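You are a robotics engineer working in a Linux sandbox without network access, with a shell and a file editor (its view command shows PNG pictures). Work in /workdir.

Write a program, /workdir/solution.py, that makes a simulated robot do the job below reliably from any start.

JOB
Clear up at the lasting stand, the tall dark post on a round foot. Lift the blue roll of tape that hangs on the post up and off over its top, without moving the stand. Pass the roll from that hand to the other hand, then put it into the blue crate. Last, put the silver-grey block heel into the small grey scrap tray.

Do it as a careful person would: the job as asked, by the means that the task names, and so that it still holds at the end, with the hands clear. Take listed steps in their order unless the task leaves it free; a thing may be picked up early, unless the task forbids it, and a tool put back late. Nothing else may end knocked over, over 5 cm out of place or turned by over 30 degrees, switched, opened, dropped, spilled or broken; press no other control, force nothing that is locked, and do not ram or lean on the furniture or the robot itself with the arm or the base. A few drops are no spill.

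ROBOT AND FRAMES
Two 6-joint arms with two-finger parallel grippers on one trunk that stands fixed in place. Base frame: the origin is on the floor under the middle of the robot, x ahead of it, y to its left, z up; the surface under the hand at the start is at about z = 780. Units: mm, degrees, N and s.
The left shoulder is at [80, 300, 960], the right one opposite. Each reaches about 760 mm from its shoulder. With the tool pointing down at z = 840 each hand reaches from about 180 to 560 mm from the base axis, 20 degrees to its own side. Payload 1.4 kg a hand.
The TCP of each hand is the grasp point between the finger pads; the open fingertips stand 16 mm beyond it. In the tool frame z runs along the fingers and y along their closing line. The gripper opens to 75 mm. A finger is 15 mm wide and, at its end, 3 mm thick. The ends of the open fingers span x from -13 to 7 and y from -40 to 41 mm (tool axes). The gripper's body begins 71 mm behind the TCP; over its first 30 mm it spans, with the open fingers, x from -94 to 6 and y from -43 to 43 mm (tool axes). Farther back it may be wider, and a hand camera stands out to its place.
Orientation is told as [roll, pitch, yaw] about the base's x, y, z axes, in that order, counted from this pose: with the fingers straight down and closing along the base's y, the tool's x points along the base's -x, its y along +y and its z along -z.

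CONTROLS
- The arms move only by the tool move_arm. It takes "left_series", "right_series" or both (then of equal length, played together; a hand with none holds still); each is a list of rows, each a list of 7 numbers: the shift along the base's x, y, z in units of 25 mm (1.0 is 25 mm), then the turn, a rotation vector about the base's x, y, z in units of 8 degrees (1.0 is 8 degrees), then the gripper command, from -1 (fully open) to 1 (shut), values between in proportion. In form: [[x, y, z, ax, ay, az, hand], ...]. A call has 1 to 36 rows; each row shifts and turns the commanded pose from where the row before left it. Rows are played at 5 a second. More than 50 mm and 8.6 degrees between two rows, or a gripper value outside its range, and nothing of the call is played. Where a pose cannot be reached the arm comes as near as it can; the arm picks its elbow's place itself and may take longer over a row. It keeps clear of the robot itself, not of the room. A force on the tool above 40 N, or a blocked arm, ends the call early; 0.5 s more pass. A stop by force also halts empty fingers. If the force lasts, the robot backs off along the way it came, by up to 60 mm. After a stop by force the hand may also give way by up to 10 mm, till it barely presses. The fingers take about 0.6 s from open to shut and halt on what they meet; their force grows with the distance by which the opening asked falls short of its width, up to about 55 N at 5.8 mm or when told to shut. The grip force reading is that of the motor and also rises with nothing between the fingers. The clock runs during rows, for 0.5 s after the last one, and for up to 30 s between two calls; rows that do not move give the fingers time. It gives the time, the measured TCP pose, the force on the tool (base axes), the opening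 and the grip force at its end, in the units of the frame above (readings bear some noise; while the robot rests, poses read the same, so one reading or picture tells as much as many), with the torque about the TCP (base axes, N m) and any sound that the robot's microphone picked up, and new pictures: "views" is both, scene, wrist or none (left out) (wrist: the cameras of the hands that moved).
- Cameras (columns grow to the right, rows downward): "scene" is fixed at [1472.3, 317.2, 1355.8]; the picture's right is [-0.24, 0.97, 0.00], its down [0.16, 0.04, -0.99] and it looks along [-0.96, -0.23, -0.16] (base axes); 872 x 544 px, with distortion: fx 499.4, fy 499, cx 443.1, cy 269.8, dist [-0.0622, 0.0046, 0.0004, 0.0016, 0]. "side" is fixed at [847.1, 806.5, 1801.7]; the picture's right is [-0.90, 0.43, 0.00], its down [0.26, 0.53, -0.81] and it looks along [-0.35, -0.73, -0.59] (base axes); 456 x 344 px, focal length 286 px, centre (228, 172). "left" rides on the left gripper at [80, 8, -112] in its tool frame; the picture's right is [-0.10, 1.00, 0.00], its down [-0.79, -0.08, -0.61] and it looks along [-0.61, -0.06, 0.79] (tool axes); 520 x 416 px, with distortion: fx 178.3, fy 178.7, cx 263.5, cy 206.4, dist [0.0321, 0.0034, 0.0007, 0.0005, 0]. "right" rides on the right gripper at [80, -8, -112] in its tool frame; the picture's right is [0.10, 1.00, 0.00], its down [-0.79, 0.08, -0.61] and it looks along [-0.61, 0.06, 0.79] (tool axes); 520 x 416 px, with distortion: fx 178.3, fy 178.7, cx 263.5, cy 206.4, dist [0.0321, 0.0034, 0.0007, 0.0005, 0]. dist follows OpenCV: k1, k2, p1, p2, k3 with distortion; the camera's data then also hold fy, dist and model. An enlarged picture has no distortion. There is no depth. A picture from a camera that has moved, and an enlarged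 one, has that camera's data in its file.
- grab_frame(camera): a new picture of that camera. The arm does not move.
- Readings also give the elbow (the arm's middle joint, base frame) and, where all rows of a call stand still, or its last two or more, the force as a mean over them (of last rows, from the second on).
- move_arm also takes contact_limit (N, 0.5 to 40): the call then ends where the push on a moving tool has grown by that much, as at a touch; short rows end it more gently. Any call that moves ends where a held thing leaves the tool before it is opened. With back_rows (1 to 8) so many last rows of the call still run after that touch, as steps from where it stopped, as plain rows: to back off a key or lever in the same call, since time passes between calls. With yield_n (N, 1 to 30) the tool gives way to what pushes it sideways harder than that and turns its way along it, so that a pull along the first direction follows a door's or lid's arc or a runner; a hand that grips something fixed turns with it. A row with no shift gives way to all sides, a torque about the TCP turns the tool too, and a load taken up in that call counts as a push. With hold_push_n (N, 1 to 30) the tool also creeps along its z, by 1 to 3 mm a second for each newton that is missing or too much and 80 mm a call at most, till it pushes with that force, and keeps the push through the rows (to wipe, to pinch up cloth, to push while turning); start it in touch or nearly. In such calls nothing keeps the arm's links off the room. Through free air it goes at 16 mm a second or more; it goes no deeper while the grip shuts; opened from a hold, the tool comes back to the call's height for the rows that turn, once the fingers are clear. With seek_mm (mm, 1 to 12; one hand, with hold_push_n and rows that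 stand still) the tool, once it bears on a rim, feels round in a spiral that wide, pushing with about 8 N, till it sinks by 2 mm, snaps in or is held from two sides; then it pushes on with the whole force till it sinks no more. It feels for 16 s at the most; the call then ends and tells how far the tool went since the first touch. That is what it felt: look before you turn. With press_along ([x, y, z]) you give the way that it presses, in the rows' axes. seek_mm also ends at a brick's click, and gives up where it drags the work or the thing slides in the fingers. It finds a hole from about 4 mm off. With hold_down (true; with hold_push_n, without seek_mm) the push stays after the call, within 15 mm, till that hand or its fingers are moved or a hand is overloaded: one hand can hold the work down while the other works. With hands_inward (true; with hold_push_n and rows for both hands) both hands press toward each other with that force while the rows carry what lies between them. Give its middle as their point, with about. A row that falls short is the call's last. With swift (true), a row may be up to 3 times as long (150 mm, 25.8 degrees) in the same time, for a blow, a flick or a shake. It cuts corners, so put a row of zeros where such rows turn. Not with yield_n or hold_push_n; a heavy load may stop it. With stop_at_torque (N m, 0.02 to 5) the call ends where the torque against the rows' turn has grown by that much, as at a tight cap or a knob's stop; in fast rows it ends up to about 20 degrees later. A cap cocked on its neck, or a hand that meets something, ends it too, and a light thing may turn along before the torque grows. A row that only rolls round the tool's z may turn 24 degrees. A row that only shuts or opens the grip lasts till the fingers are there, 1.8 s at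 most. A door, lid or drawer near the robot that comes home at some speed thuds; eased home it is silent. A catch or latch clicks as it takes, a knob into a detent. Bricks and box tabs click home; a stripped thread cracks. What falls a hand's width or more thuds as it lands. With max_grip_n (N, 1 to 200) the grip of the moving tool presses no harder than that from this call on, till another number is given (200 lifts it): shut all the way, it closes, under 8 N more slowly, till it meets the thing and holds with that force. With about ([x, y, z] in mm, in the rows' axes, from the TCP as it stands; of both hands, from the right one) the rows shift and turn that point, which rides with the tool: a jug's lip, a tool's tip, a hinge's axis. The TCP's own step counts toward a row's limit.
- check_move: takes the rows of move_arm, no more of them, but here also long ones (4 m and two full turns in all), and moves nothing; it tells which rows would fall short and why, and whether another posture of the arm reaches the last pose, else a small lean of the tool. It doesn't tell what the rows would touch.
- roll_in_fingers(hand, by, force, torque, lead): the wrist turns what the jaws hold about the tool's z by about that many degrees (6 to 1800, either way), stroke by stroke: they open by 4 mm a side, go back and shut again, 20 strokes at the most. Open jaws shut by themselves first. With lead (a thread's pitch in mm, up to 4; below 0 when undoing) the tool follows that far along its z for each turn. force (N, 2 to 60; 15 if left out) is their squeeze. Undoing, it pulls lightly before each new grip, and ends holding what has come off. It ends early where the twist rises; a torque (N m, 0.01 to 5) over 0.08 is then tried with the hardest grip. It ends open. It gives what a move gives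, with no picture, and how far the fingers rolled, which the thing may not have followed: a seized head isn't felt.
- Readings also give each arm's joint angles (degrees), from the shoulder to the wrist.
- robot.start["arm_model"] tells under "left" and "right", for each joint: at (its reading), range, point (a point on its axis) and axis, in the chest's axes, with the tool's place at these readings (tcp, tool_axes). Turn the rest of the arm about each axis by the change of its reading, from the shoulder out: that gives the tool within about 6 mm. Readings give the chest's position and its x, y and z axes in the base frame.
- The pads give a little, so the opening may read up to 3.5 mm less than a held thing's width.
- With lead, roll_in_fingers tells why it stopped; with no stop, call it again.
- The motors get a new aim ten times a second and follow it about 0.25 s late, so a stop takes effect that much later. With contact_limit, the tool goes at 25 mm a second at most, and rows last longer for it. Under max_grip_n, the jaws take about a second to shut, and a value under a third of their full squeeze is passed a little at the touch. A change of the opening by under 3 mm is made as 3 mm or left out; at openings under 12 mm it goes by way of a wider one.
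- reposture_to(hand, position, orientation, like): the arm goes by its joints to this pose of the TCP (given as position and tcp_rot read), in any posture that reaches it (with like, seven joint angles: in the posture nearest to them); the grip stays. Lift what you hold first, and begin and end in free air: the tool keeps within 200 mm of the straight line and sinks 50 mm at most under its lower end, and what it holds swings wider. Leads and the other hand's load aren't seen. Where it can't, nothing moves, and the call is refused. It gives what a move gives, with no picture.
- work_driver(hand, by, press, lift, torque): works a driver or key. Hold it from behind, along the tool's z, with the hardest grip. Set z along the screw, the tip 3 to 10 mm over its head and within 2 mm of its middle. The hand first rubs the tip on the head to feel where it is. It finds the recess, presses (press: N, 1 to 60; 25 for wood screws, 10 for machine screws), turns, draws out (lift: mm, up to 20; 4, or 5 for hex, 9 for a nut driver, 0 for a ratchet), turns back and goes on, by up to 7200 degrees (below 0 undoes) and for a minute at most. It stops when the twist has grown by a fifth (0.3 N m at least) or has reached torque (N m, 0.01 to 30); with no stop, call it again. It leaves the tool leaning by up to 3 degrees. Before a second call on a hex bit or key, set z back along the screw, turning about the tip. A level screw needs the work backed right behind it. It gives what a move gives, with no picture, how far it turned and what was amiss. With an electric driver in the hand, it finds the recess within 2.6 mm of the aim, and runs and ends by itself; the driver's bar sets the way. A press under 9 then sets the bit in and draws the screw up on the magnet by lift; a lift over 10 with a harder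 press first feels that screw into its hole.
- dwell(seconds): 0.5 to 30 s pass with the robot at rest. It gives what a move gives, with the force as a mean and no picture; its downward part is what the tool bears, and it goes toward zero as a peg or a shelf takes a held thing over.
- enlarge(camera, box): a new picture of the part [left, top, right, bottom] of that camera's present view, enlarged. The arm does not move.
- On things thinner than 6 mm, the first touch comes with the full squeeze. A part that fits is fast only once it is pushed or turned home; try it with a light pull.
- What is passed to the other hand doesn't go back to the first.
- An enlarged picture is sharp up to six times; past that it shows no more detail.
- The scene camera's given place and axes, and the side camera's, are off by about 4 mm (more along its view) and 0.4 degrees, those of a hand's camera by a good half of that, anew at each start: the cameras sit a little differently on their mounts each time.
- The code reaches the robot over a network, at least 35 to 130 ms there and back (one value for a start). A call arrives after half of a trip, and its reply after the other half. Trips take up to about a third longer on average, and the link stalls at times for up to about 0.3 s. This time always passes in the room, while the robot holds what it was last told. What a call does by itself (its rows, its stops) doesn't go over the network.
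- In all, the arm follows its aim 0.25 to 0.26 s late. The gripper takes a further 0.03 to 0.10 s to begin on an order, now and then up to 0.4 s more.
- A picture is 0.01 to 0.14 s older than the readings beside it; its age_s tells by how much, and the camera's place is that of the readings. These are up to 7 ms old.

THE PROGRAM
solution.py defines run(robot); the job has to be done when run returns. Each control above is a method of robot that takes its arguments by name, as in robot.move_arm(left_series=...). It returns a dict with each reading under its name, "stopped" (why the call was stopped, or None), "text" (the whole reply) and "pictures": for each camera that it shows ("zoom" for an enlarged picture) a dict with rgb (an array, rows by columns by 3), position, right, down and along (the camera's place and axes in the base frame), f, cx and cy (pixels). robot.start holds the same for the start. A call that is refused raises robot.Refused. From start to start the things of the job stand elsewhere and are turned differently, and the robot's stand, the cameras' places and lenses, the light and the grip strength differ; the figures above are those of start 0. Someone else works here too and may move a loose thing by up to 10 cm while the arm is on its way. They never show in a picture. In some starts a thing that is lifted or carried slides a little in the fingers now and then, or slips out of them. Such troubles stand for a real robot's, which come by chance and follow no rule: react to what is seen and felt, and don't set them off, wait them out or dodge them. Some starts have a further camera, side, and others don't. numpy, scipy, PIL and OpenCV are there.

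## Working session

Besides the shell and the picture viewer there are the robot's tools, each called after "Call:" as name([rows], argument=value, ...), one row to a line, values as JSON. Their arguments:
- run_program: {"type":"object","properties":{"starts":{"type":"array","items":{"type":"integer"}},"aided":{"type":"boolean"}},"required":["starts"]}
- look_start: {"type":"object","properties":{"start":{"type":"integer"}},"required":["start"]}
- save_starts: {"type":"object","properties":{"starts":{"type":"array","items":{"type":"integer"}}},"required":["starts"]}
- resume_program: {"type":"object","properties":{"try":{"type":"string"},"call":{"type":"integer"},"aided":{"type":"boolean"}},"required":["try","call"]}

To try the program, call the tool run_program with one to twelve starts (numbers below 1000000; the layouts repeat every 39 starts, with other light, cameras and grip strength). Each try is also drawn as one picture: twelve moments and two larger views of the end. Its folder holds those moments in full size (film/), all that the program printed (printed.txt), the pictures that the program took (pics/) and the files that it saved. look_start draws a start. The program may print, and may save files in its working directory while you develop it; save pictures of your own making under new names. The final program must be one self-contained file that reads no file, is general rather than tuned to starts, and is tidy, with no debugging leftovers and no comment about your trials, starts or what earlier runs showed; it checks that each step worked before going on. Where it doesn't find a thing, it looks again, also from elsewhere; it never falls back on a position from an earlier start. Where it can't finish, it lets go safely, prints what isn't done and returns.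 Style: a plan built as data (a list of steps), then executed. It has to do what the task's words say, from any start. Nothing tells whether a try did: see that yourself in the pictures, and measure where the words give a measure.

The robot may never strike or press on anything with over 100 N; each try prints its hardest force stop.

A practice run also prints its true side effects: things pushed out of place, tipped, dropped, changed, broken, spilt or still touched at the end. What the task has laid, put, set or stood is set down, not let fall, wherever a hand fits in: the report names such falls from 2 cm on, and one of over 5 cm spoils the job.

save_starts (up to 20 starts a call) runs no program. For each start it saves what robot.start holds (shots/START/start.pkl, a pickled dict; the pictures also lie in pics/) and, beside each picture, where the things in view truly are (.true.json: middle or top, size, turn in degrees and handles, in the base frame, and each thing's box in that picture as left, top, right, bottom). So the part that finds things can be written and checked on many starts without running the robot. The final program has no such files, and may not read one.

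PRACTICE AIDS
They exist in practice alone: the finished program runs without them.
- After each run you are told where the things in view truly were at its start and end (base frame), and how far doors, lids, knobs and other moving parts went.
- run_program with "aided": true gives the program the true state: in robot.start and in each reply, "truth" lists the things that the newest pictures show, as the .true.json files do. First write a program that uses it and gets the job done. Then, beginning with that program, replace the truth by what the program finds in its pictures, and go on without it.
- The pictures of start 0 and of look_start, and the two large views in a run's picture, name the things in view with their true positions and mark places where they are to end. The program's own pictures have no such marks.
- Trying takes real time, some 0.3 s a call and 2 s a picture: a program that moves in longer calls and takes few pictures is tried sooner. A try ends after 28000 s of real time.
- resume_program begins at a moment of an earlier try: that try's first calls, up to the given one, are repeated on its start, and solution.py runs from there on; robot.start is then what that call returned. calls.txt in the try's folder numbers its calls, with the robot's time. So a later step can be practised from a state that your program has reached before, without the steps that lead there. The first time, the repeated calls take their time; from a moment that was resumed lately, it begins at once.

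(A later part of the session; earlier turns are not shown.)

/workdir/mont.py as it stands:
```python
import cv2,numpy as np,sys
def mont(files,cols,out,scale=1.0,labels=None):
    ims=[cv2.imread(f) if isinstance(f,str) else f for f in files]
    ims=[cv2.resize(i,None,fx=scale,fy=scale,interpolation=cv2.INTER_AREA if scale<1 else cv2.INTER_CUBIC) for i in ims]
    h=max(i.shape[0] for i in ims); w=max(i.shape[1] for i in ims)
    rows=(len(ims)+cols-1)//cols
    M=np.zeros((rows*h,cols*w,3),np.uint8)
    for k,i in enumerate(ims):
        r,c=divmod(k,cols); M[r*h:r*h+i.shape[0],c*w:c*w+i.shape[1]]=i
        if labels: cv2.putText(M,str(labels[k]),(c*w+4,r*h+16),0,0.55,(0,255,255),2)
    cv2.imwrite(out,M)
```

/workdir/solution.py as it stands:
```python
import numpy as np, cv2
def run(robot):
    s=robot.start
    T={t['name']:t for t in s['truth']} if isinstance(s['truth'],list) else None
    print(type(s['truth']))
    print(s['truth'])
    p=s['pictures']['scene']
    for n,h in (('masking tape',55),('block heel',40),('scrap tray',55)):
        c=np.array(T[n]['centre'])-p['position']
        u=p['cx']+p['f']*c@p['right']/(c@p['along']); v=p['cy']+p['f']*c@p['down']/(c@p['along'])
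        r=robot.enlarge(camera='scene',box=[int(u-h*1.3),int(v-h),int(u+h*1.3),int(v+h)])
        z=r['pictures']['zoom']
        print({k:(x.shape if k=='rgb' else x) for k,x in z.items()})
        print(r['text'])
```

View /workdir/v/a.png

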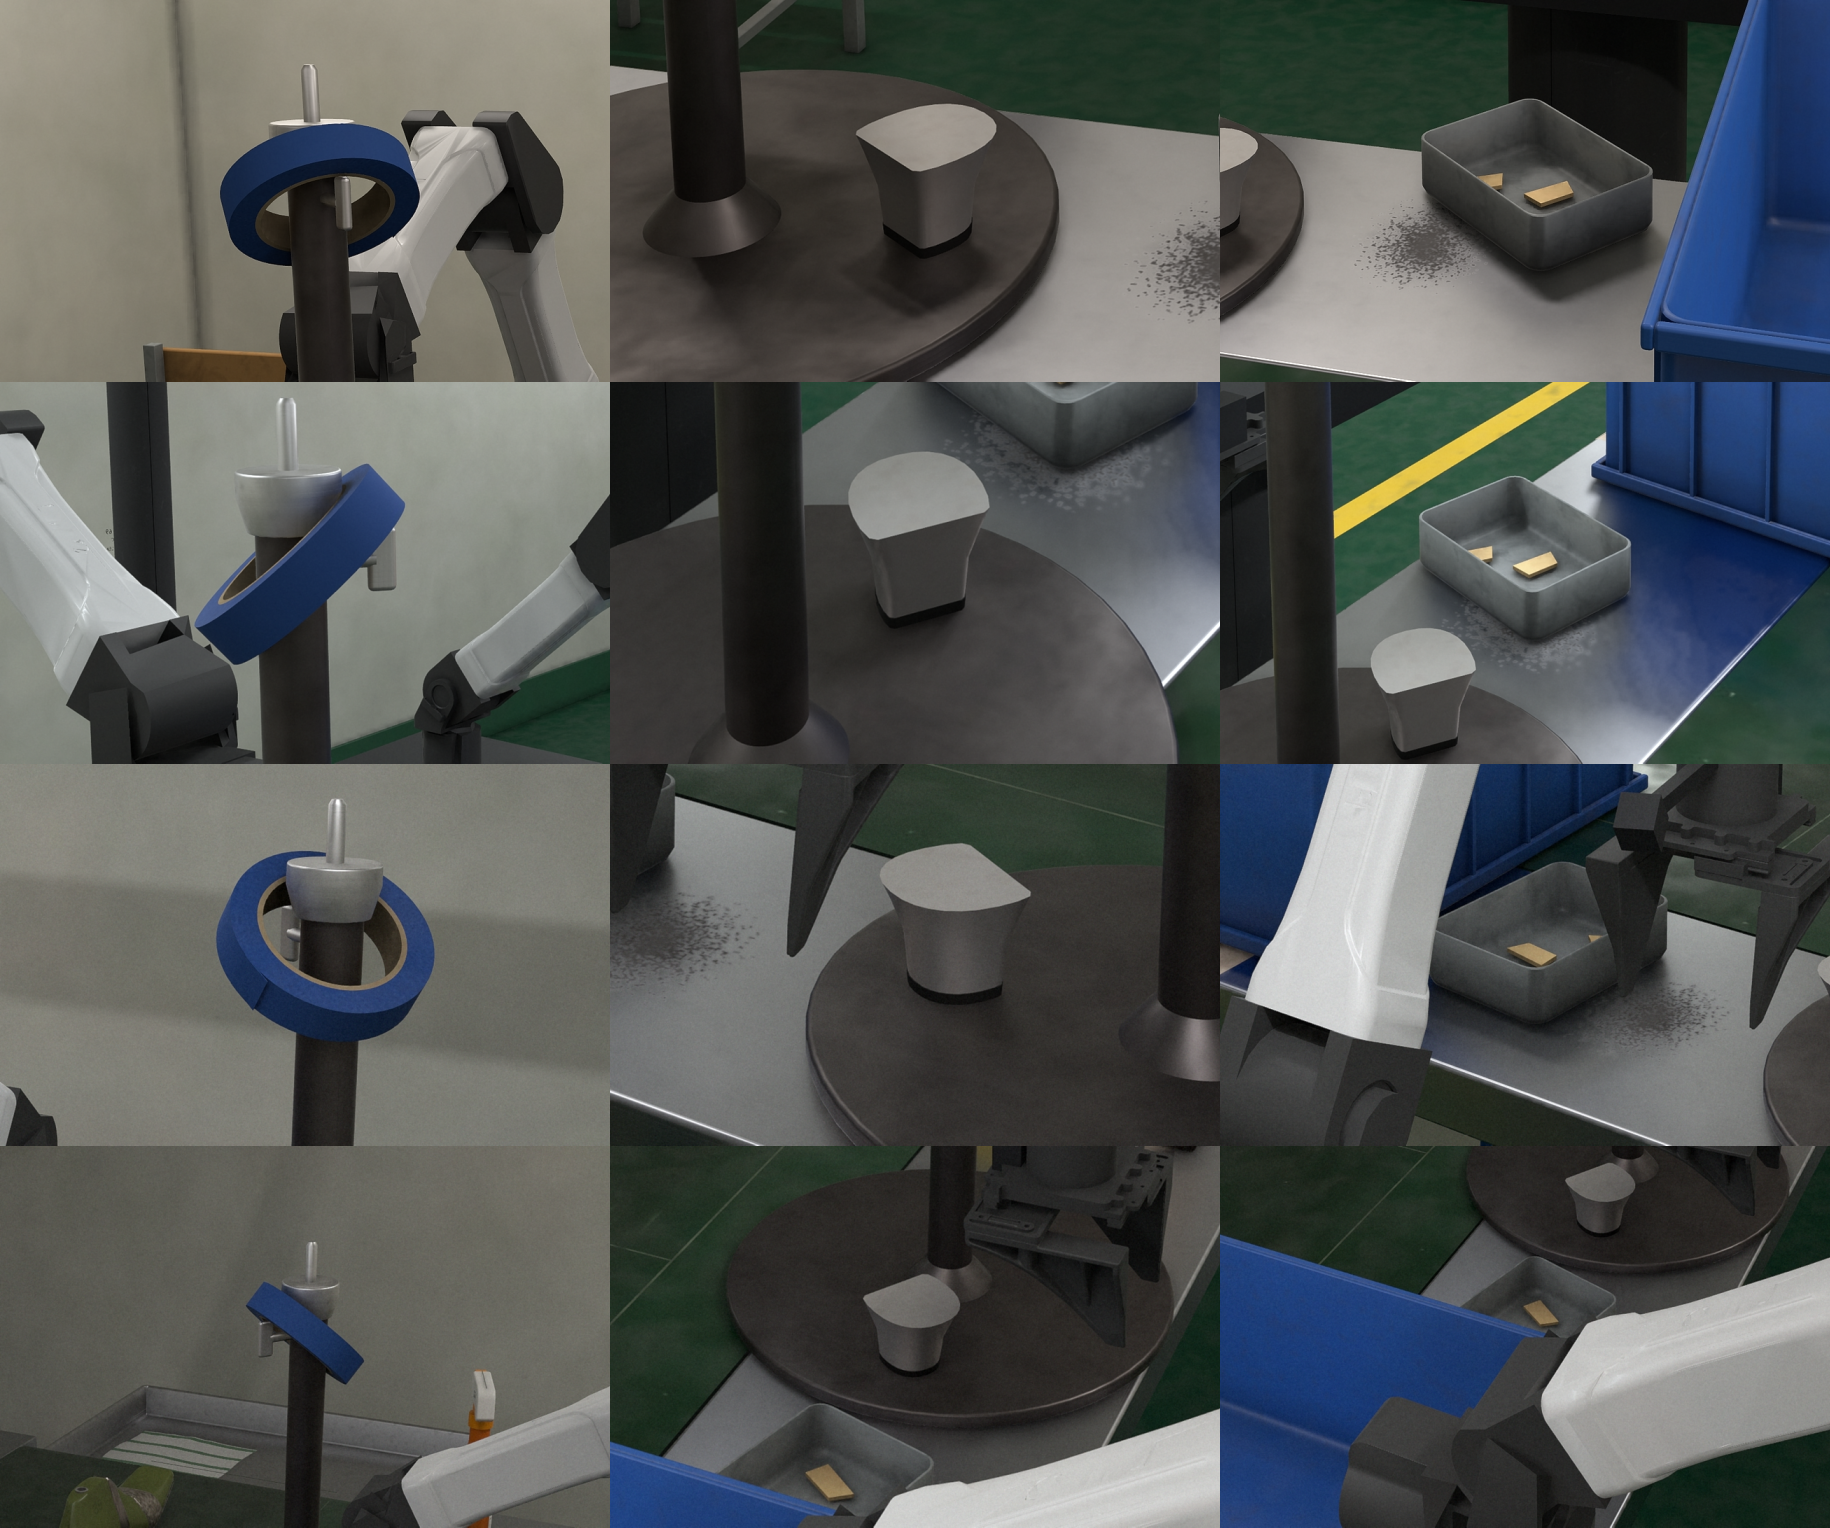

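```bash
mkdir -p /workdir/dev; cd /workdir/dev; cat > base.py <<'E'
import numpy as np, cv2, pickle, time
from scipy.spatial.transform import Rotation as Rot
from scipy.optimize import least_squares
DOWN=np.diag([-1.,1.,-1.])
def unit(v):
    v=np.asarray(v,float); return v/np.linalg.norm(v,axis=-1,keepdims=True)
def rot(v): return cv2.Rodrigues(np.radians(np.asarray(v,float)))[0]
def rotvec(R): return Rot.from_matrix(R).as_rotvec(degrees=True)
def from_rpy(a): return Rot.from_euler('xyz',a,degrees=True).as_matrix()@DOWN
def to_rpy(R): return Rot.from_matrix(R@DOWN).as_euler('xyz',degrees=True)
def frame(z,y):
    z=unit(z); y=unit(np.asarray(y,float)-np.dot(y,z)*z); return np.c_[np.cross(y,z),y,z]
class Kin:
    J=[0,1,3,4,5,6]
    def __init__(s,start,side):
        m=start['arm_model'][side]; o=np.array(start['chest position']); 
        s.at=np.array(m['at'])[s.J]; s.lim=np.array(m['range'])[s.J]
        s.pt=np.array(m['point'])[s.J]+o; s.ax=unit(np.array(m['axis'])[s.J])
        s.tcp=np.array(m['tcp'])+o; s.R=Rot.from_matrix(np.array(m['tool_axes']).T).as_matrix()
    def fk(s,q,full=False):
        R=np.eye(3); t=np.zeros(3); P=[];A=[]
        for i in range(6):
            P.append(R@s.pt[i]+t); A.append(R@s.ax[i])
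            Q=rot(s.ax[i]*(q[i]-s.at[i])); t=t+R@(s.pt[i]-Q@s.pt[i]); R=R@Q
        if full: return R@s.tcp+t,R@s.R,np.array(P),np.array(A)
        return R@s.tcp+t,R@s.R
    def ik(s,p,R,q0,n=60):
        q=np.array(q0,float)
        for _ in range(n):
            p1,R1,P,A=s.fk(q,True)
            e=np.r_[p-p1,3*rotvec(R@R1.T)]
            if np.abs(e).max()<0.05: break
            J=np.r_[np.cross(A,p1-P).T*np.pi/180,3*A.T]
            d=np.linalg.solve(J.T@J+0.05*np.eye(6),J.T@e)
            q=np.clip(q+d*min(1,20/np.abs(d).max()),s.lim[:,0],s.lim[:,1])
        return q,np.linalg.norm(e)
    def margin(s,q): return np.min(np.r_[q-s.lim[:,0],s.lim[:,1]-q])
class Cam:
    def __init__(s,p):
        s.rgb=p.get('rgb'); s.o=np.array(p['position'],float); s.R=Rot.from_matrix(np.c_[p['right'],p['down'],p['along']]).as_matrix()
        s.f=p['f']; s.K=np.array([[p['f'],0,p['cx']],[0,p.get('fy',p['f']),p['cy']],[0,0,1.]]); s.D=np.array(p.get('dist',np.zeros(5)),float)
    def proj(s,P):
        c=(np.asarray(P,float)-s.o)@s.R; z=np.maximum(c[...,2],1e-3); x=c[...,0]/z; y=c[...,1]/z
        k1,k2,p1,p2,k3=s.D; r=np.minimum(x*x+y*y,5); g=1+r*(k1+r*(k2+r*k3))
        u=x*g+2*p1*x*y+p2*(r+2*x*x); v=y*g+p1*(r+2*y*y)+2*p2*x*y
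        return np.stack([u*s.K[0,0]+s.K[0,2],v*s.K[1,1]+s.K[1,2]],-1)
    def rays(s,uv):
        n=cv2.undistortPoints(np.asarray(uv,float).reshape(-1,1,2),s.K,s.D).reshape(-1,2)
        return unit(np.c_[n,np.ones(len(n))]@s.R.T)
E
cat > k1.py <<'E'
from base import *
np.set_printoptions(precision=0,suppress=True,linewidth=150)
st=pickle.load(open('../shots/0/start.pkl','rb'))
K=Kin(st,'right')
u=unit([.62,.78,0]); n=np.cos(np.radians(41))*np.array([0,0,1.])-np.sin(np.radians(41))*u
Rl=rot(unit(np.cross(n,[0,0,1]))*41)
for C in ([513,-341],[563,-241],[513,-441],[613,-391],[613,-291],[563,-441]):
  C=np.r_[C,1235.]
  print(C)
  for az in (-40,-20,0,20,50):
    for sg in (1,-1):
        zl=np.array([np.cos(np.radians(az)),np.sin(np.radians(az)),0]); R1=frame(zl,[0,0,sg]); R0=Rl.T@R1
        q=[0,0,90,0,90,-sg*60]; out=[]
        for c,R,d in ((C,R0,120),(C,R0,52),(C+[0,0,35],R1,52),(C+[0,0,120],R1,52)):
            q,e=K.ik(c-d*R[:,2],R,q); out.append(K.margin(q) if e<1 else -e)
            if d==52 and R is R0: qg=q
        if min(out)>3: print('  ',az,sg,np.array(out),qg,q)
E
python3 k1.py
```

```text
[ 513. -341. 1235.]
   -40 -1 [15. 26. 25. 25.] [ 22.  -2.  96.  -1. 152. -47.] [ 23.   7.  65.  18. 153. -90.]
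   -20 -1 [38. 48. 28. 28.] [ 17. -14. 122. -34. 130. -61.] [ 16.  -8.  79.  18. 126. -90.]
   0 -1 [22. 32. 28. 28.] [  5. -17. 138. -56. 102. -61.] [  1. -15.  85.  20.  91. -90.]
[ 563. -241. 1235.]
   -20 -1 [27. 36. 28. 28.] [ 30.   5. 105. -41. 142. -66.] [ 29.  11.  60.  19. 139. -90.]
   0 -1 [18. 26. 28. 28.] [ 22.   1. 124. -62. 117. -69.] [ 20.  -1.  74.  18. 110. -90.]
[ 513. -441. 1235.]
   -40 -1 [34. 44. 28. 28.] [  4.  -7. 100.  -2. 134. -48.] [  6.   1.  71.  17. 136. -90.]
   -20 -1 [40. 52. 28. 28.] [ -4. -17. 123. -29. 110. -55.] [ -5.  -9.  81.  18. 105. -90.]
   0 -1 [24. 32. 28. 28.] [-17. -14. 136. -56.  81. -52.] [-22. -11.  83.  19.  68. -90.]
[ 613. -391. 1235.]
   -40 -1 [30. 38. 28. 24.] [ 10.  16.  75.   1. 140. -48.] [ 11.  34.  26.  30. 141. -90.]
   -20 -1 [51. 55. 28. 28.] [  5.   5. 104. -33. 118. -57.] [  4.  13.  58.  19. 114. -90.]
   0 -1 [24. 31. 28. 28.] [ -4.   6. 118. -57.  93. -57.] [ -8.   6.  66.  18.  82. -90.]
[ 613. -291. 1235.]
   -20 -1 [38. 45. 28. 28.] [ 20.  10.  99. -36. 133. -62.] [ 19.  18.  51.  21. 129. -90.]
   0 -1 [21. 29. 28. 28.] [ 12.   7. 116. -59. 107. -64.] [  9.   7.  65.  18.  99. -90.]
[ 563. -441. 1235.]
   -40 -1 [36. 45. 28. 28.] [  4.   3.  90.  -2. 133. -48.] [  5.  13.  57.  19. 135. -90.]
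   -20 -1 [47. 56. 28. 28.] [ -4.  -6. 114. -32. 110. -55.] [ -5.   1.  72.  17. 105. -90.]
   0 -1 [25. 30. 28. 28.] [-14.  -3. 127. -58.  84. -53.] [-19.  -2.  74.  18.  71. -90.]
```

```bash
cd /workdir/dev; cat > arm0.py <<'E'
LOG=[]
class Arm:
    def __init__(s,robot,side):
        s.robot=robot; s.side=side; s.K=Kin(robot.start,side); s.read(robot.start); s.cp=s.p.copy(); s.cR=s.R.copy(); s.g=-1.
    def read(s,r):
        h=s.side; s.p=np.array(r[h+'_position']); s.R=from_rpy(r[h+'_tcp_rot']); s.q=np.array(r[h+'_joint angles'])[Kin.J]
        s.w=r[h+'_gripper_width']; s.F=np.array(r[h+'_ft_force']); s.r=r
    def play(s,poses,still=1,**kw):
        rows=[]
        for p,R in poses:
            rows.append([*((p-s.cp)/25),*(rotvec(R@s.cR.T)/8),s.g]); s.cp,s.cR=p,R
        rows+=[[0]*6+[s.g]]*still
        for i in range(0,len(rows),36):
            r=s.robot.move_arm(**{s.side+'_series':[[float(x) for x in a] for a in rows[i:i+36]]},**kw); s.read(r)
            if r['stopped']: print('STOP',r['text']); break
        s.note()
        return r
    def note(s):
        with np.printoptions(precision=1,suppress=True):
            print(s.side[0],'t%.1f'%s.r['time_s'],s.cp,'e',s.p-s.cp,rotvec(s.R@s.cR.T),'F',s.F,'w',s.w,file=LOGF,flush=True)
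    def line(s,p,R=None,v=25,w=6,**kw):
        p=np.array(p,float); R=s.cR if R is None else R; rv=rotvec(R@s.cR.T)
        n=int(max(np.linalg.norm(p-s.cp)/v,np.linalg.norm(rv)/w))+1
        return s.play([(s.cp+(p-s.cp)*k/n,rot(rv*k/n)@s.cR) for k in range(1,n+1)],**kw)
    def zoom(s,P,half,tag):
        pic=s.robot.grab_frame(camera=s.side)['pictures'][s.side]; return zoom(s.robot,s.side,pic,P,half,tag,s)
def zoom(robot,name,pic,P,half,tag,arm=None):
    c=Cam(pic); u,v=c.proj(P); h=c.f*half/np.linalg.norm(P-c.o); H,W=c.rgb.shape[:2]; w=h*W/H
    r=robot.enlarge(camera=name,box=[int(max(0,u-w)),int(max(0,v-h)),int(min(W,u+w)),int(min(H,v+h))])
    z=r['pictures']['zoom']; LOG.append(dict(tag=tag,cam=name,full=pic,zoom=z,read=arm and {k:v for k,v in arm.r.items() if k!='pictures'},truth=r.get('truth')))
    return z
LOGF=open('log.txt','w')
def save(): pickle.dump(LOG,open('log.pkl','wb'))
E
cat > e1.py <<'E'
def run(robot):
    T={t['name']:t for t in robot.start['truth']}
    C=np.array(T['masking tape']['centre']); L=Arm(robot,'left'); A=Arm(robot,'right')
    zoom(robot,'scene',robot.start['pictures']['scene'],C,100,'scene')
    L.line(np.r_[L.p[:2],1030],DOWN); L.line([300,300,1050])
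    A.line([300,-300,950],DOWN)
    u=unit([.62,.78,0]); n=np.cos(np.radians(41))*np.array([0,0,1.])-np.sin(np.radians(41))*u
    Rl=rot(unit(np.cross(n,[0,0,1]))*41)
    az=-20; R1=frame([np.cos(np.radians(az)),np.sin(np.radians(az)),0],[0,0,-1]); R0=Rl.T@R1
    def jmove(p,R):
        q0,_=A.K.ik(A.cp,A.cR,A.q); q1,e=A.K.ik(p,R,q0); print('ik',e,q1,file=LOGF)
        n=int(np.abs(q1-q0).max()/3)+1
        A.play([A.K.fk(q0+(q1-q0)*k/n) for k in range(1,n+1)])
    jmove(C-200*R0[:,2],R0); A.zoom(C,110,'200')
    A.line(C-200*R0[:,2]+[0,0,80]); A.zoom(C,110,'200up')
    A.line(C-130*R0[:,2]); A.zoom(C,110,'130')
    A.line(C-130*R0[:,2]+n*40); A.zoom(C,110,'130n')
    A.line(C-130*R0[:,2]-n*40); A.zoom(C,110,'130-n')
    A.line(C-95*R0[:,2]); A.zoom(C,110,'95')
    print(A.r['text'],file=LOGF)
    pic=robot.grab_frame(camera='scene')['pictures']['scene']; zoom(robot,'scene',pic,C-60*R0[:,2],170,'scene')
    A.line(C-140*R0[:,2]);
    A.line(C-140*R1[:,2]+[0,0,30],R1); A.zoom(C,110,'level')
    save()
E
cat base.py arm0.py e1.py > ../solution.py
```

```text
(no output)
```

Call:
run_program(starts=[1], aided=true)

```text
start 1: the program ran to its end; ended at 27 s after 29 calls; force stops 0; side effects: crate blue was pushed out of place; crate blue is still touched; picture: runs/004_start1/film.png
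truly, at the start (base frame, mm): masking tape middle [513.0, -341.0, 1235.0], turned -92.0 degrees; last crate middle [590.0, 250.0, 865.0], turned 0.0 degrees; block heel middle [493.0, -236.0, 816.0], turned -32.0 degrees; scrap tray middle [533.0, -44.0, 800.0], turned 51.0 degrees; lasting stand middle [511.0, -345.0, 1015.0], turned -90.0 degrees; staple carton flap middle [449.0, 545.0, 782.0], turned to 86.0 degrees (shut 0.0, open 88.0); staple carton middle [505.0, 581.0, 791.0], turned -147.0 degrees; insole board offcut middle [496.0, -65.0, 785.0], turned 100.0 degrees; insole board offcut middle [546.0, -3.0, 785.0], turned 118.0 degrees; magazine cover middle [495.0, 623.0, 799.0], slid to 0.0 (shut 0.0, open 105.0); insole board offcut middle [544.0, -53.0, 785.0], turned 133.0 degrees; air coupler middle [392.0, 671.0, 800.0], turned 99.0 degrees; safety foot middle [612.0, 672.0, 796.0], slid to -0.0 (shut 0.0, open 5.0); sponge middle [550.0, -610.0, 796.0]; stapler trigger middle [536.0, 693.0, 800.0], turned to -0.0 degrees (shut 0.0, open 24.0); two-strap shoe last middle [720.0, 650.0, 832.0], turned 77.0 degrees
truly, at the end (base frame, mm): masking tape middle [513.0, -341.0, 1235.0], turned -92.0 degrees; last crate middle [517.0, 251.0, 865.0], turned 0.0 degrees; block heel middle [493.0, -236.0, 816.0], turned -32.0 degrees; scrap tray middle [533.0, -44.0, 800.0], turned 51.0 degrees; stand pin middle [511.0, -345.0, 1268.0], turned to 0.5 degrees (shut 0.0, open 360.0); stand wing screw middle [536.0, -315.0, 1235.0], turned to 0.4 degrees (shut 0.0, open 180.0); staple carton flap middle [449.0, 545.0, 782.0], turned to 86.0 degrees (shut 0.0, open 88.0); staple carton middle [505.0, 581.0, 791.0], turned -147.0 degrees; magazine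 cover middle [495.0, 623.0, 799.0], slid to 0.0 (shut 0.0, open 105.0); insole board offcut middle [546.0, -3.0, 785.0], turned 118.0 degrees; air coupler middle [392.0, 671.0, 800.0], turned 99.0 degrees; insole board offcut middle [496.0, -65.0, 785.0], turned 100.0 degrees; lasting stand middle [511.0, -345.0, 1015.0], turned -90.0 degrees; insole board offcut middle [544.0, -53.0, 785.0], turned 133.0 degrees
truly, parts that move: staple carton flap turns from 0 (shut) to 88 (open) degrees: 86 at the start, 86 to 86 on the way, 86 at the end; magazine cover slides from 0 (shut) to 105 (open) mm: 0 at the start, 0 to 0 on the way, 0 at the end; safety foot slides from 0 (shut) to 5 (open) mm: -0 at the start, -0 to -0 on the way, -0 at the end; stapler trigger turns from 0 (shut) to 24 (open) degrees: -0 at the start, -0 to -0 on the way, -0 at the end; stand wing screw turns from 0 (shut) to 180 (open) degrees: 0.4 at the start, 0.4 to 0.4 on the way, 0.4 at the end; stand pin turns from 0 (shut) to 360 (open) degrees: 0.5 at the start, 0.5 to 0.5 on the way, 0.5 at the end
```

```bash
cd /workdir; ls runs/004_start1; cat runs/004_start1/log.txt; head -c 600 runs/004_start1/calls.txt
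```

```text
calls.txt
film
film.png
log.pkl
log.txt
pics
printed.txt
solution.py
l t1.3 [ 497.7  296.5 1030. ] e [  25.2   -1.3 -100.9] [-0.2 -7.3 -0.6] F [-11.5   0.   -5.7] w 75.1
l t3.6 [ 300.  300. 1050.] e [ 32.8  -1.2 -96.3] [-0.2 -8.8  0.4] F [7.3 0.  2. ] w 75.1
r t5.0 [ 300. -300.  950.] e [-2.3 -0.6 -2.7] [ 0.2  0.5 -0. ] F [ 1.5  0.6 -1.3] w 75.1
ik 0.05868337022597329 [ 45.94669528 -31.28202477 143.89818688 -54.83246189 157.02705248
 -80.62175401]
r t14.9 [ 334.7 -260.4 1193.4] e [1.7 1.6 1. ] [0.1 0.2 0.2] F [2.9 1.3 0.8] w 75.1
r t16.6 [ 334.7 -260.4 1273.4] e [ 0.9  0.4 -2. ] [-0.2  0.3  0.2] F [ 0.  -0.3 -2. ] w 75.1
r t18.3 [ 397.1 -288.6 1208. ] e [-3.5 -1.2  1.7] [ 0.1 -0.  -0.2] F [-1.1 -0.4  2.7] w 75.1
r t19.6 [ 380.8 -309.2 1238.2] e [-1.6  1.7 -6.1] [-0.2  0.6 -0.3] F [-0.5  1.  -2.2] w 75.1
r t21.4 [ 413.5 -268.1 1177.8] e [-1.5 -0.9  5.1] [ 0.3 -0.6  0.2] F [-0.1 -1.1  1.5] w 75.1
r t22.9 [ 428.3 -302.7 1215.2] e [ 0.9  0.  -5.9] [-0.5  0.8 -0.2] F [ 0.5  0.7 -2.5] w 75.1
time_s: 22.9
left_position: [331.0, 298.6, 953.8]
left_tcp_rot: [-0.3, -8.6, 0.4]
left_ft_force: [6.3, -0.6, 2.6]
left_torque: [-0.08, -0.03, 0.09]
left_gripper_width: 75.1
left_finger_force: 0.0
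left_joint angles: [0.0, 1.7, 0.0, 108.0, 61.8, 89.7, 0.4]
left_elbow: [87.9, 300.0, 1223.9]
right_position: [429.2, -302.7, 1209.3]
right_tcp_rot: [-104.6, -37.8, 74.7]
right_ft_force: [0.5, 0.7, -2.5]
right_torque: [0.01, -0.06, -0.07]
right_gripper_width: 75.1
right_finger_force: 0.0
right_joint angles: [23.1, -20.3, 0.0, 130.0, -36.5, 136.2, -63.6]
right_elbow: [-6.1, -327.9, 1208.1]
right joints allow a turn about the tool's z of: [170.0, -50.0]
chest position: [-0.1, 0.1, 960.0]
chest axes: [[1.0, 0.0, -0.0001], [0.0, 1.0, 0.0], [0.0001, 0.0, 1.0]]
r t24.3 [ 388.2 -284.6 1205.9] e [ 3.1  2.2 -2.3] [-0.1  0.3  0.3] F [3.5 0.8 0.2] w 75.1
r t26.5 [ 381.4 -293.1 1265. ] e [-1.5  0.  -0.1] [ 0.7 -0.1 -0.3] F [-2.4 -0.9 -2.6] w 75.1
1 0.1 s enlarge
2 1.3 s move_arm
3 3.6 s move_arm
4 5.0 s move_arm
5 12.9 s move_arm
6 14.9 s move_arm
7 14.9 s grab_frame
8 15.0 s enlarge
9 16.6 s move_arm
10 16.6 s grab_frame
11 16.7 s enlarge
12 18.3 s move_arm
13 18.4 s grab_frame
14 18.4 s enlarge
15 19.6 s move_arm
16 19.7 s grab_frame
17 19.8 s enlarge
18 21.4 s move_arm
19 21.4 s grab_frame
20 21.5 s enlarge
21 22.9 s move_arm
22 22.9 s grab_frame
23 23.0 s enlarge
24 23.1 s grab_frame
25 23.1 s enlarge
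26 24.3 s move_arm
27 26.5 s move_arm
28 26.6 s grab_frame
29 26.6 s enlarge
```

View /workdir/runs/004_start1/film.png

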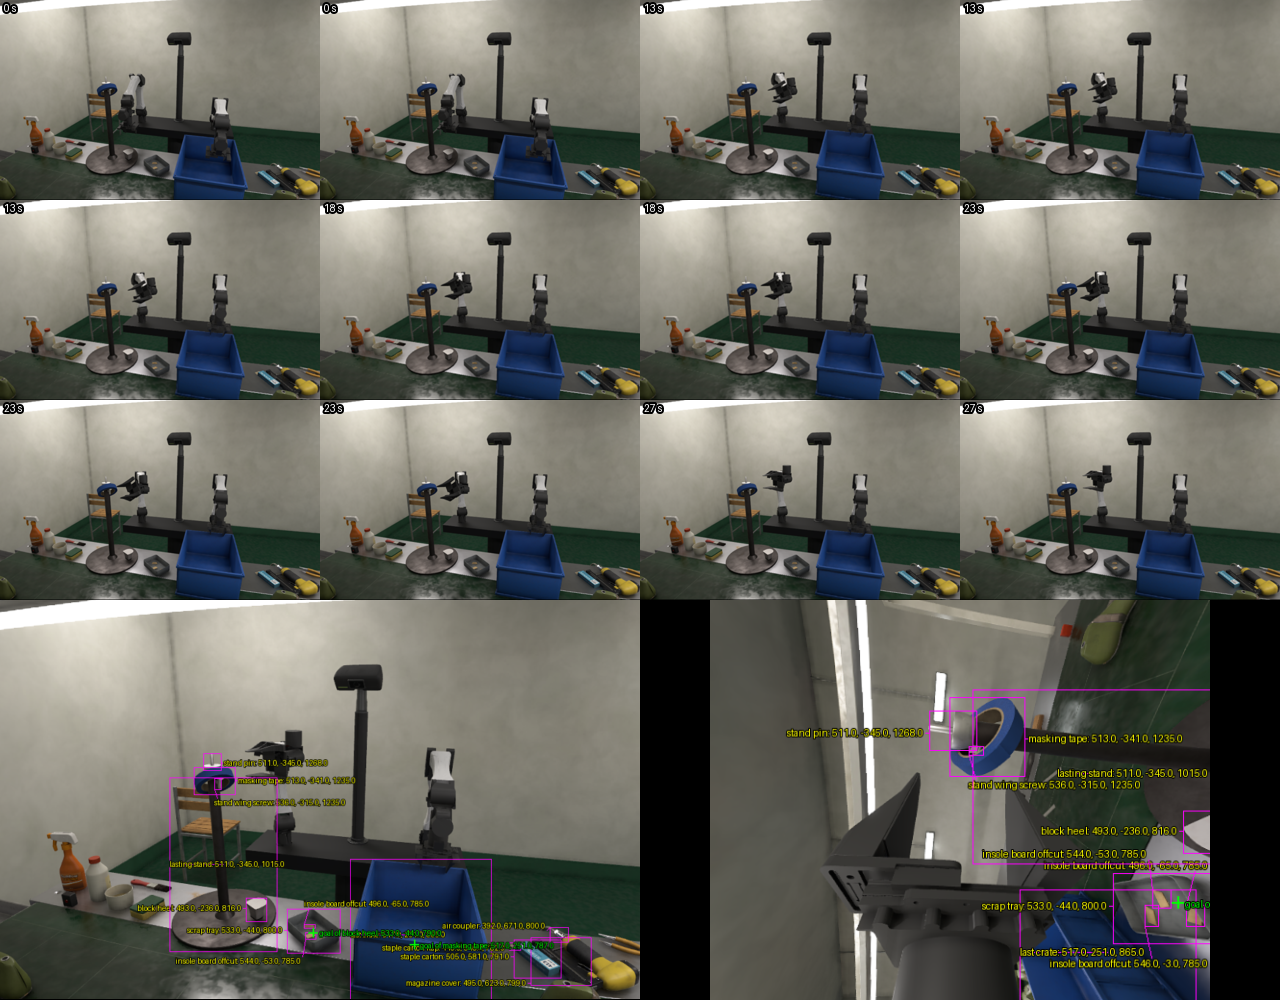

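```bash
cd /workdir/dev; cat ../runs/004_start1/printed.txt; cat > k2.py <<'E'
from base import *
np.set_printoptions(precision=1,suppress=True,linewidth=150)
st=pickle.load(open('../shots/1/start.pkl','rb'))
K=Kin(st,'left'); q=K.at
for z in range(885,1040,25):
    q,e=K.ik(np.array([498,297,z]),DOWN,q); print(z,q,round(e,1))
# height reachable pointing down / pitched
for pitch in (0,15,30,45):
    R=rot([0,-pitch,0])@DOWN; o=[]
    for x in range(250,700,50):
        q=K.at; zs=[]
        for z in range(790,1300,10):
            q,e=K.ik(np.array([x,300,z]),R,q)
            if e<1 and K.margin(q)>2: zs.append(z)
        o.append((x,zs[0],zs[-1]) if zs else (x,))
    print(pitch,o)
E
python3 k2.py; python3 -c "
import sys; sys.path.append('..')
from mont import *
import pickle
L=pickle.load(open('../runs/004_start1/log.pkl','rb'))
mont([l['zoom']['rgb'][...,::-1] for l in L[1:]],4,'../v/a.png',0.8,[l['tag'] for l in L[1:]])
print([l['zoom']['rgb'].shape for l in L])
"
```

```text
885 [ 0.4 52.7 49.8 77.5 90.   0.4] 0.0
910 [ 0.4 53.5 42.7 83.8 90.   0.4] 0.0
935 [ 0.4 56.1 31.8 88.  90.   0.4] 20.7
960 [ 0.4 60.1 16.5 88.  90.   0.4] 73.0
985 [ 0.4 50.2 29.9 88.  90.   0.4] 94.3
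1010 [ 0.4 47.5 29.9 88.  90.   0.4] 99.3
1035 [ 0.4 44.7 29.9 87.3 90.   0.4] 103.8
0 [(250, 790, 1020), (300, 790, 1020), (350, 790, 1010), (400, 790, 990), (450, 790, 960), (500, 790, 910), (550,), (600,), (650,)]
15 [(250, 790, 1070), (300, 790, 1080), (350, 790, 1080), (400, 790, 1070), (450, 790, 1050), (500, 790, 1020), (550, 790, 960), (600, 790, 840), (650,)]
30 [(250, 790, 1130), (300, 790, 1140), (350, 790, 1150), (400, 790, 1150), (450, 790, 1130), (500, 790, 1110), (550, 790, 1070), (600, 790, 1000), (650, 790, 900)]
45 [(250, 850, 1200), (300, 810, 1220), (350, 790, 1220), (400, 790, 1220), (450, 790, 1210), (500, 790, 1190), (550, 790, 1150), (600, 790, 1100), (650, 790, 1040)]
[(545, 872, 3), (417, 520, 3), (417, 520, 3), (417, 520, 3), (417, 520, 3), (417, 520, 3), (417, 520, 3), (545, 872, 3), (417, 520, 3)]
```

View /workdir/v/a.png

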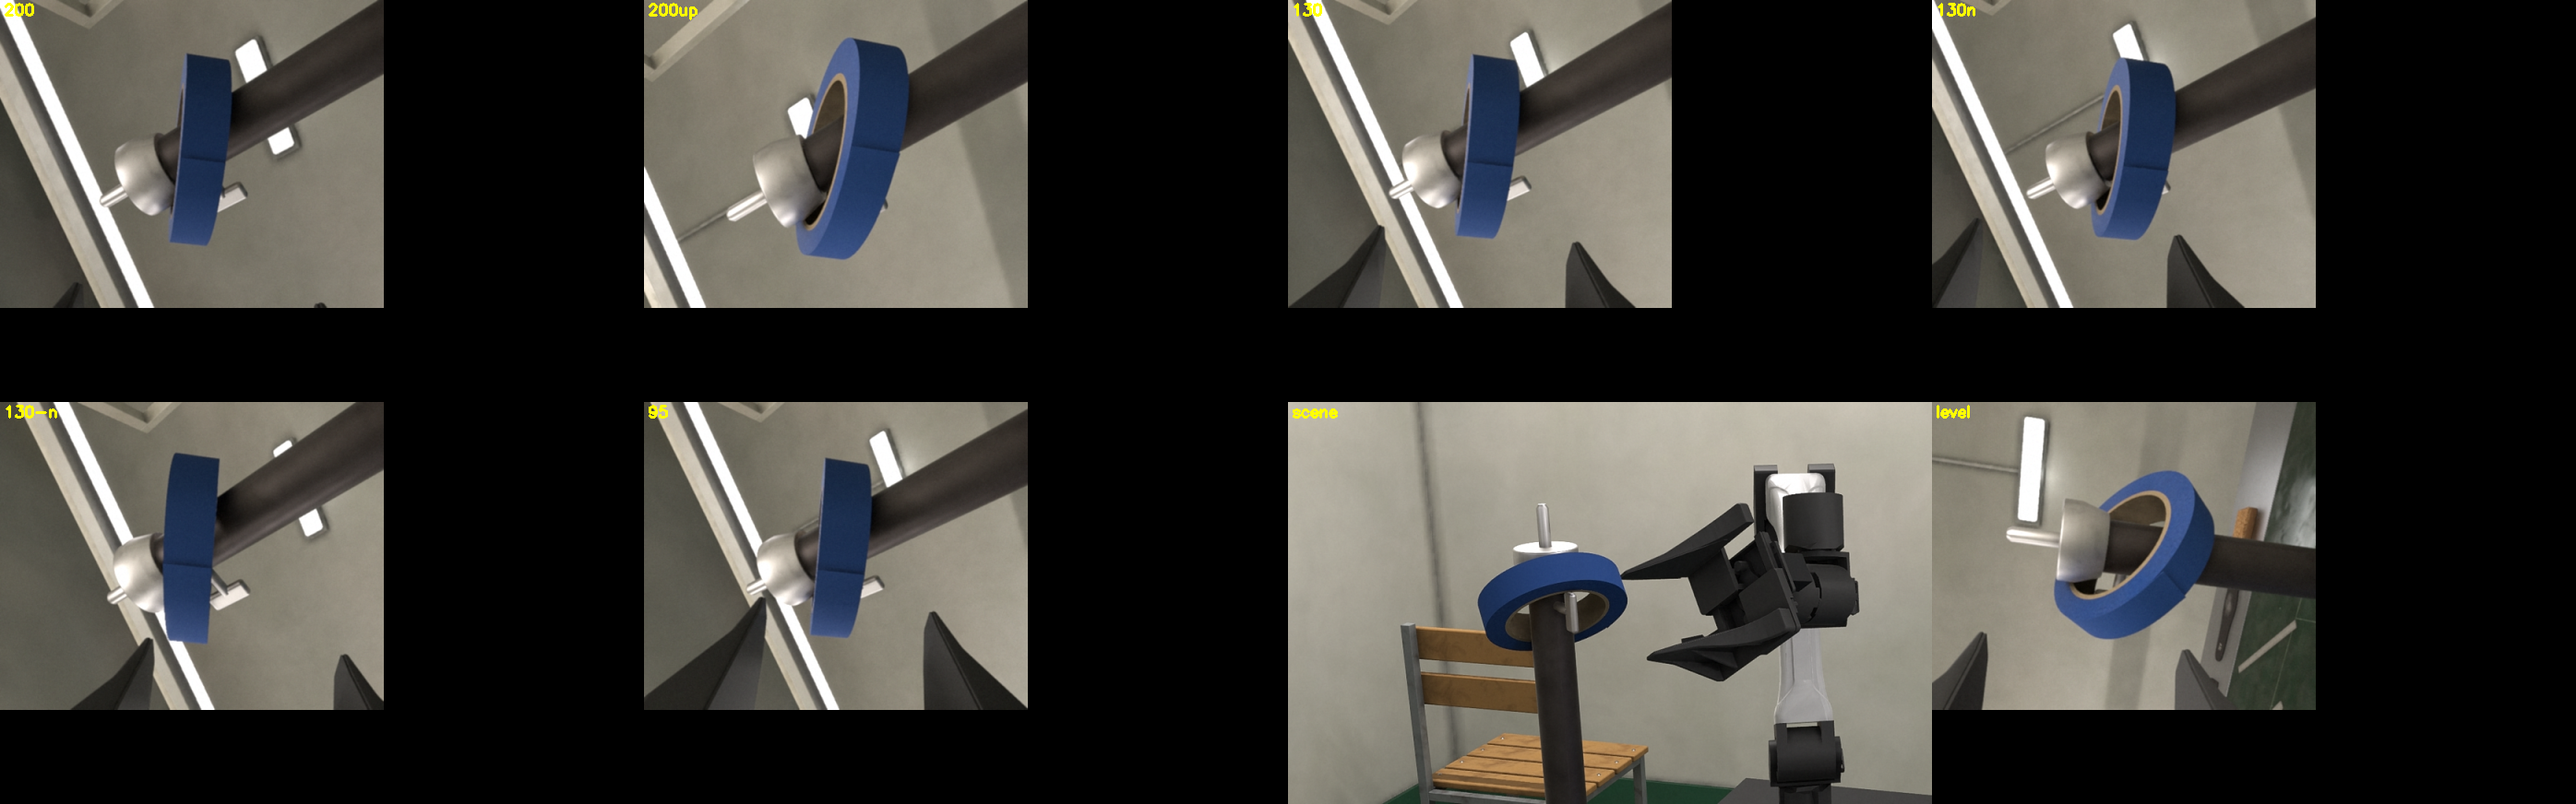

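```bash
cd /workdir/dev; cat > ringfit.py <<'E'
from scipy.spatial import cKDTree
from scipy.ndimage import map_coordinates
RO,RB,RI,HW=56.,41.,38.,12.5
def basis(n):
    a=unit(np.cross(n,[1,0,0] if abs(n[0])<.8 else [0,1,0])); return a,np.cross(n,a)
def blueness(rgb):
    f=cv2.GaussianBlur(rgb.astype(np.float32),(0,0),1.0); return (f[...,2]-f[...,0])/(f[...,2]+f[...,0]+12)
def ring_edges(c,n,eye,N=180,dims=None):
    RO_,RB_,HW_=dims or (RO,RB,HW)
    a,b=basis(n); t=np.linspace(0,2*np.pi,N,endpoint=False); r=np.outer(np.cos(t),a)+np.outer(np.sin(t),b); T=np.cross(n,r)
    v=eye-c; h=v@n; facing=r@v>RO_; P=[];D=[]
    for s in (1,-1):
        seen=s*h>HW_; k=~facing if seen else facing
        P.append(c+s*HW_*n+RO_*r[k]); D.append(T[k])
        if seen: P.append(c+s*HW_*n+RB_*r); D.append(T)
    rho=np.hypot(v@a,v@b)
    if rho>RO_:
        for s in (1,-1):
            t=np.arctan2(v@b,v@a)+s*np.arccos(RO_/rho); z=np.linspace(-HW_,HW_,N//12)
            P.append(c+RO_*(np.cos(t)*a+np.sin(t)*b)+np.outer(z,n)); D.append(np.tile(n,(len(z),1)))
    return np.concatenate(P),np.concatenate(D)
def blue_contour(rgb,th=0.25):
    B=blueness(rgb); m=(B>th).astype(np.uint8); m=cv2.morphologyEx(m,cv2.MORPH_OPEN,np.ones((3,3)))
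    cs,_=cv2.findContours(m,cv2.RETR_LIST,cv2.CHAIN_APPROX_NONE); P=np.concatenate([c[:,0] for c in cs if len(c)>30]).astype(float)
    H,W=m.shape; P=P[(P[:,0]>4)&(P[:,1]>4)&(P[:,0]<W-5)&(P[:,1]<H-5)]; P=P[::max(1,len(P)//400)]
    G=cv2.GaussianBlur(m.astype(np.float32),(0,0),2); i=P.astype(int)
    N=-np.c_[cv2.Sobel(G,-1,1,0)[i[:,1],i[:,0]],cv2.Sobel(G,-1,0,1)[i[:,1],i[:,0]]]; ok=np.linalg.norm(N,axis=1)>.2; P=P[ok]; N=unit(N[ok])
    s=np.arange(-4,4.01,.25); Q=P[:,None]+s[None,:,None]*N[:,None]
    f=rgb.astype(np.float32); v=np.stack([map_coordinates(f[...,k],[Q[...,1],Q[...,0]],order=1) for k in range(3)],-1)
    a=v[:,:5].mean(1); b=v[:,-5:].mean(1); d=a-b; u=np.clip(((v-b[:,None])*d[:,None]).sum(-1)/((d*d).sum(-1)[:,None]+1),0,1)
    return P+(u.mean(1)*8.25-4.125)[:,None]*N+.5,N
def ring_refine(cam,P,c,n,scales=(12,6,3,2,1,1,1),dims=None):
    for sc in scales:
      for _ in range(2):
        X,D=ring_edges(c,n,cam.o,dims=dims); U=cam.proj(X); T=unit(cam.proj(X+.5*D)-U+1e-9); _,j=cKDTree(U).query(P)
        N=np.c_[-T[j,1],T[j,0]]; X=X[j]; U=U[j]; r=((P-U)*N).sum(1); d=np.linalg.norm(P-U,axis=1); e=np.maximum(np.abs(r),d-4)
        a,b=basis(n); mv=[np.eye(3)[k]*.1 for k in range(3)]+[np.cross(k,X-c)*np.radians(.1) for k in (a,b)]
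        J=np.stack([((cam.proj(X+m)-U)*N).sum(1)/.1 for m in mv],1); w=1/(1+(e/sc)**2)**2
        Hs=J.T@(J*w[:,None]); x=np.linalg.solve(Hs+.05*np.eye(5),J.T@(w*r)); c=c+x[:3]; n=rot(x[3]*a+x[4]*b)@n
    return c,n,e,Hs
def draw(cam,X,img=None,col=(0,255,255)):
    img=cam.rgb[...,::-1].copy() if img is None else img
    for u in cam.proj(X): cv2.circle(img,(int(u[0]*16-8),int(u[1]*16-8)),10,col,-1,cv2.LINE_AA,4)
    return img
E
cat > t1.py <<'E'
exec(open('base.py').read()); exec(open('ringfit.py').read())
import sys; sys.path.append('..')
from mont import mont
np.set_printoptions(precision=2,suppress=True,linewidth=150)
L=pickle.load(open('../runs/004_start1/log.pkl','rb'))
u=unit([.62,.78,0]); n0=np.cos(np.radians(41))*np.array([0,0,1.])-np.sin(np.radians(41))*u; C=np.array([513,-341,1235.])
ims=[]
for l in L:
    cam=Cam(l['zoom']); P,N=blue_contour(cam.rgb)
    c,n,e,H=ring_refine(cam,P,C,n0,(30,20,12,6,3,2,1,1,1))
    print(l['tag'],c-C,rotvec(Rot.align_vectors([n],[n0])[0].as_matrix()),'inl',(e<1).mean().round(2),np.median(e).round(2), 'ray err',np.degrees(np.cross(unit(C-cam.o),unit(c-cam.o))))
    ims.append(draw(cam,ring_edges(c,n,cam.o)[0])[:417,:620])
mont([ims[i] for i in (0,2,6,8)],2,'../v/a.png',1)
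E
python3 t1.py
```

```text
scene [ 1.49 -0.16  0.21] [-1.27 -2.01 -2.06] inl 0.97 0.13 ray err [-0.01 -0.01  0.05]
200 [4.77 3.05 0.11] [ 1.32 -1.16 -0.07] inl 0.85 0.37 ray err [-0.19  0.27  0.66]
200up [6.09 4.23 0.88] [ 1.25 -2.84 -1.26] inl 0.89 0.26 ray err [-0.11 -0.04  0.99]
130 [ 4.7   1.32 -0.23] [ 0.93 -0.75 -0.  ] inl 0.84 0.4 ray err [-0.1   0.42  0.4 ]
130n [ 7.13  5.3  -3.16] [1.85 3.95 3.69] inl 0.39 1.56 ray err [-0.26  1.05  1.17]
130-n [2.28 0.94 0.63] [ 1.1  -2.94 -1.41] inl 0.96 0.2 ray err [-0.13  0.12  0.28]
95 [ 3.29 -0.35  1.22] [ 1.02 -2.3  -1.01] inl 0.9 0.3 ray err [ 0.01  0.06 -0.01]
scene [ 1.16 -0.26  0.17] [-1.3  -2.02 -2.08] inl 0.95 0.16 ray err [-0.01 -0.01  0.04]
level [ 2.84  0.81 -0.86] [ 1.27 -3.07 -1.41] inl 0.92 0.23 ray err [0.03 0.1  0.2 ]
```

View /workdir/v/a.png

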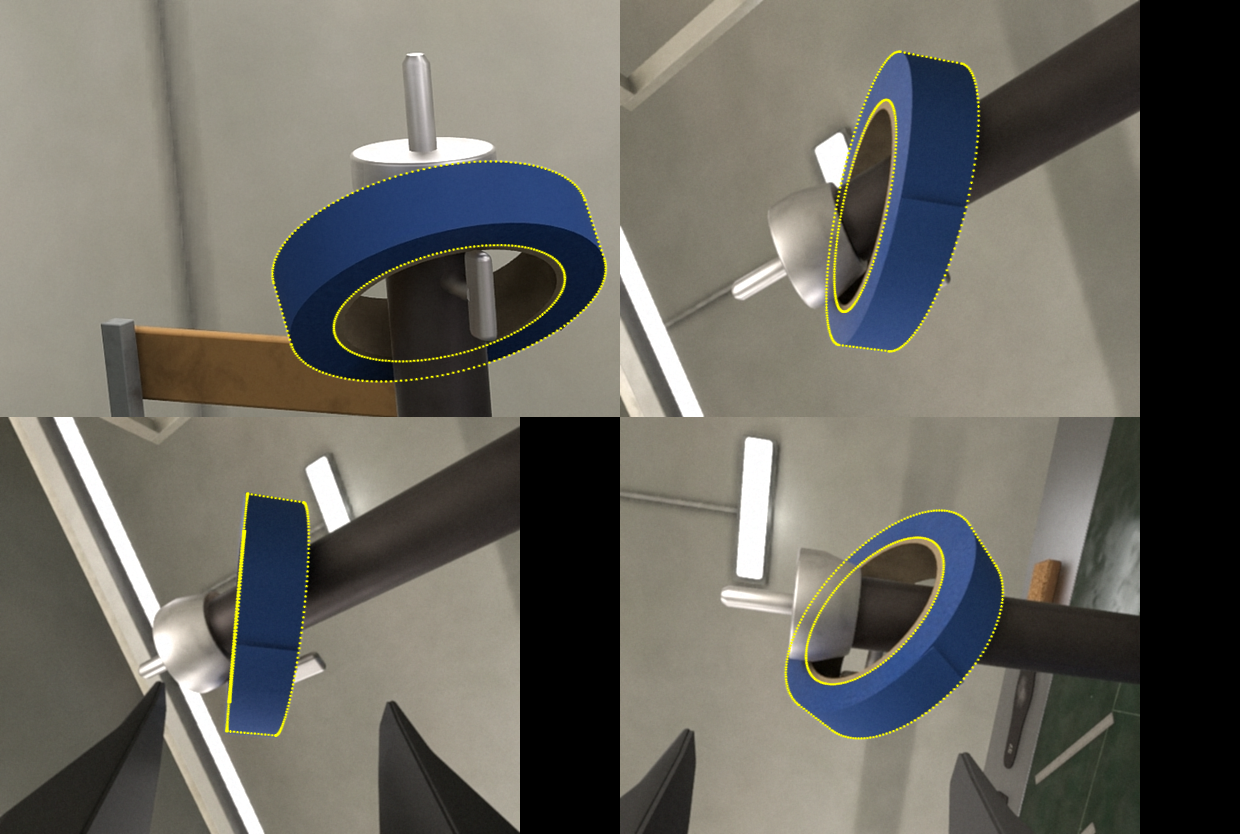

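```bash
cd /workdir/dev; cat > e2.py <<'E'
def run(robot):
    L=Arm(robot,'left'); A=Arm(robot,'right')
    sc=robot.start['pictures']['scene']; o=sc['position']
    L.line([300,300,990],DOWN)
    P=np.array([330,200,1080.])
    def jmove(A,p,R):
        q0,_=A.K.ik(A.cp,A.cR,A.q); q1,e=A.K.ik(p,R,q0); print('ik',e,q1,file=LOGF)
        n=int(np.abs(q1-q0).max()/4)+1
        A.play([A.K.fk(q0+(q1-q0)*k/n) for k in range(1,n+1)])
    P=np.array([300,-20,1150.]); v=unit(o-P); zt=unit(np.cross(v,[0,0,1]))
    A.line([300,-300,950],DOWN)
    # tool pointing to the robot's right
    for tag,R in (('x',frame(zt,[0,0,1])),('y',frame(zt,-v)),('y2',frame(zt,v))):
        q,e=L.K.ik(P,R,[60,0,90,0,90,0]); print(tag,e,q,file=LOGF)
        if e<1:
            jmove(L,P,R); zoom(robot,'scene',sc,P-120*R[:,2],140,tag,L)
            if tag=='x':
                L.g=1; L.play([],4); zoom(robot,'scene',sc,P-120*R[:,2],140,tag+'shut',L); L.g=-1; L.play([],4)
    r=robot.check_move(left_series=[[8,0,8,0,0,0,-1],[8,0,8,0,0,0,-1],[8,0,8,0,0,0,-1]]); print({k:v for k,v in r.items()},file=LOGF)
    r=L.line(L.cp+[0,0,500]); print(r['text'],r['stopped'],[k for k in r],file=LOGF)
    save()
E
cat base.py arm0.py e2.py > ../solution.py
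```

```text
(no output)
```

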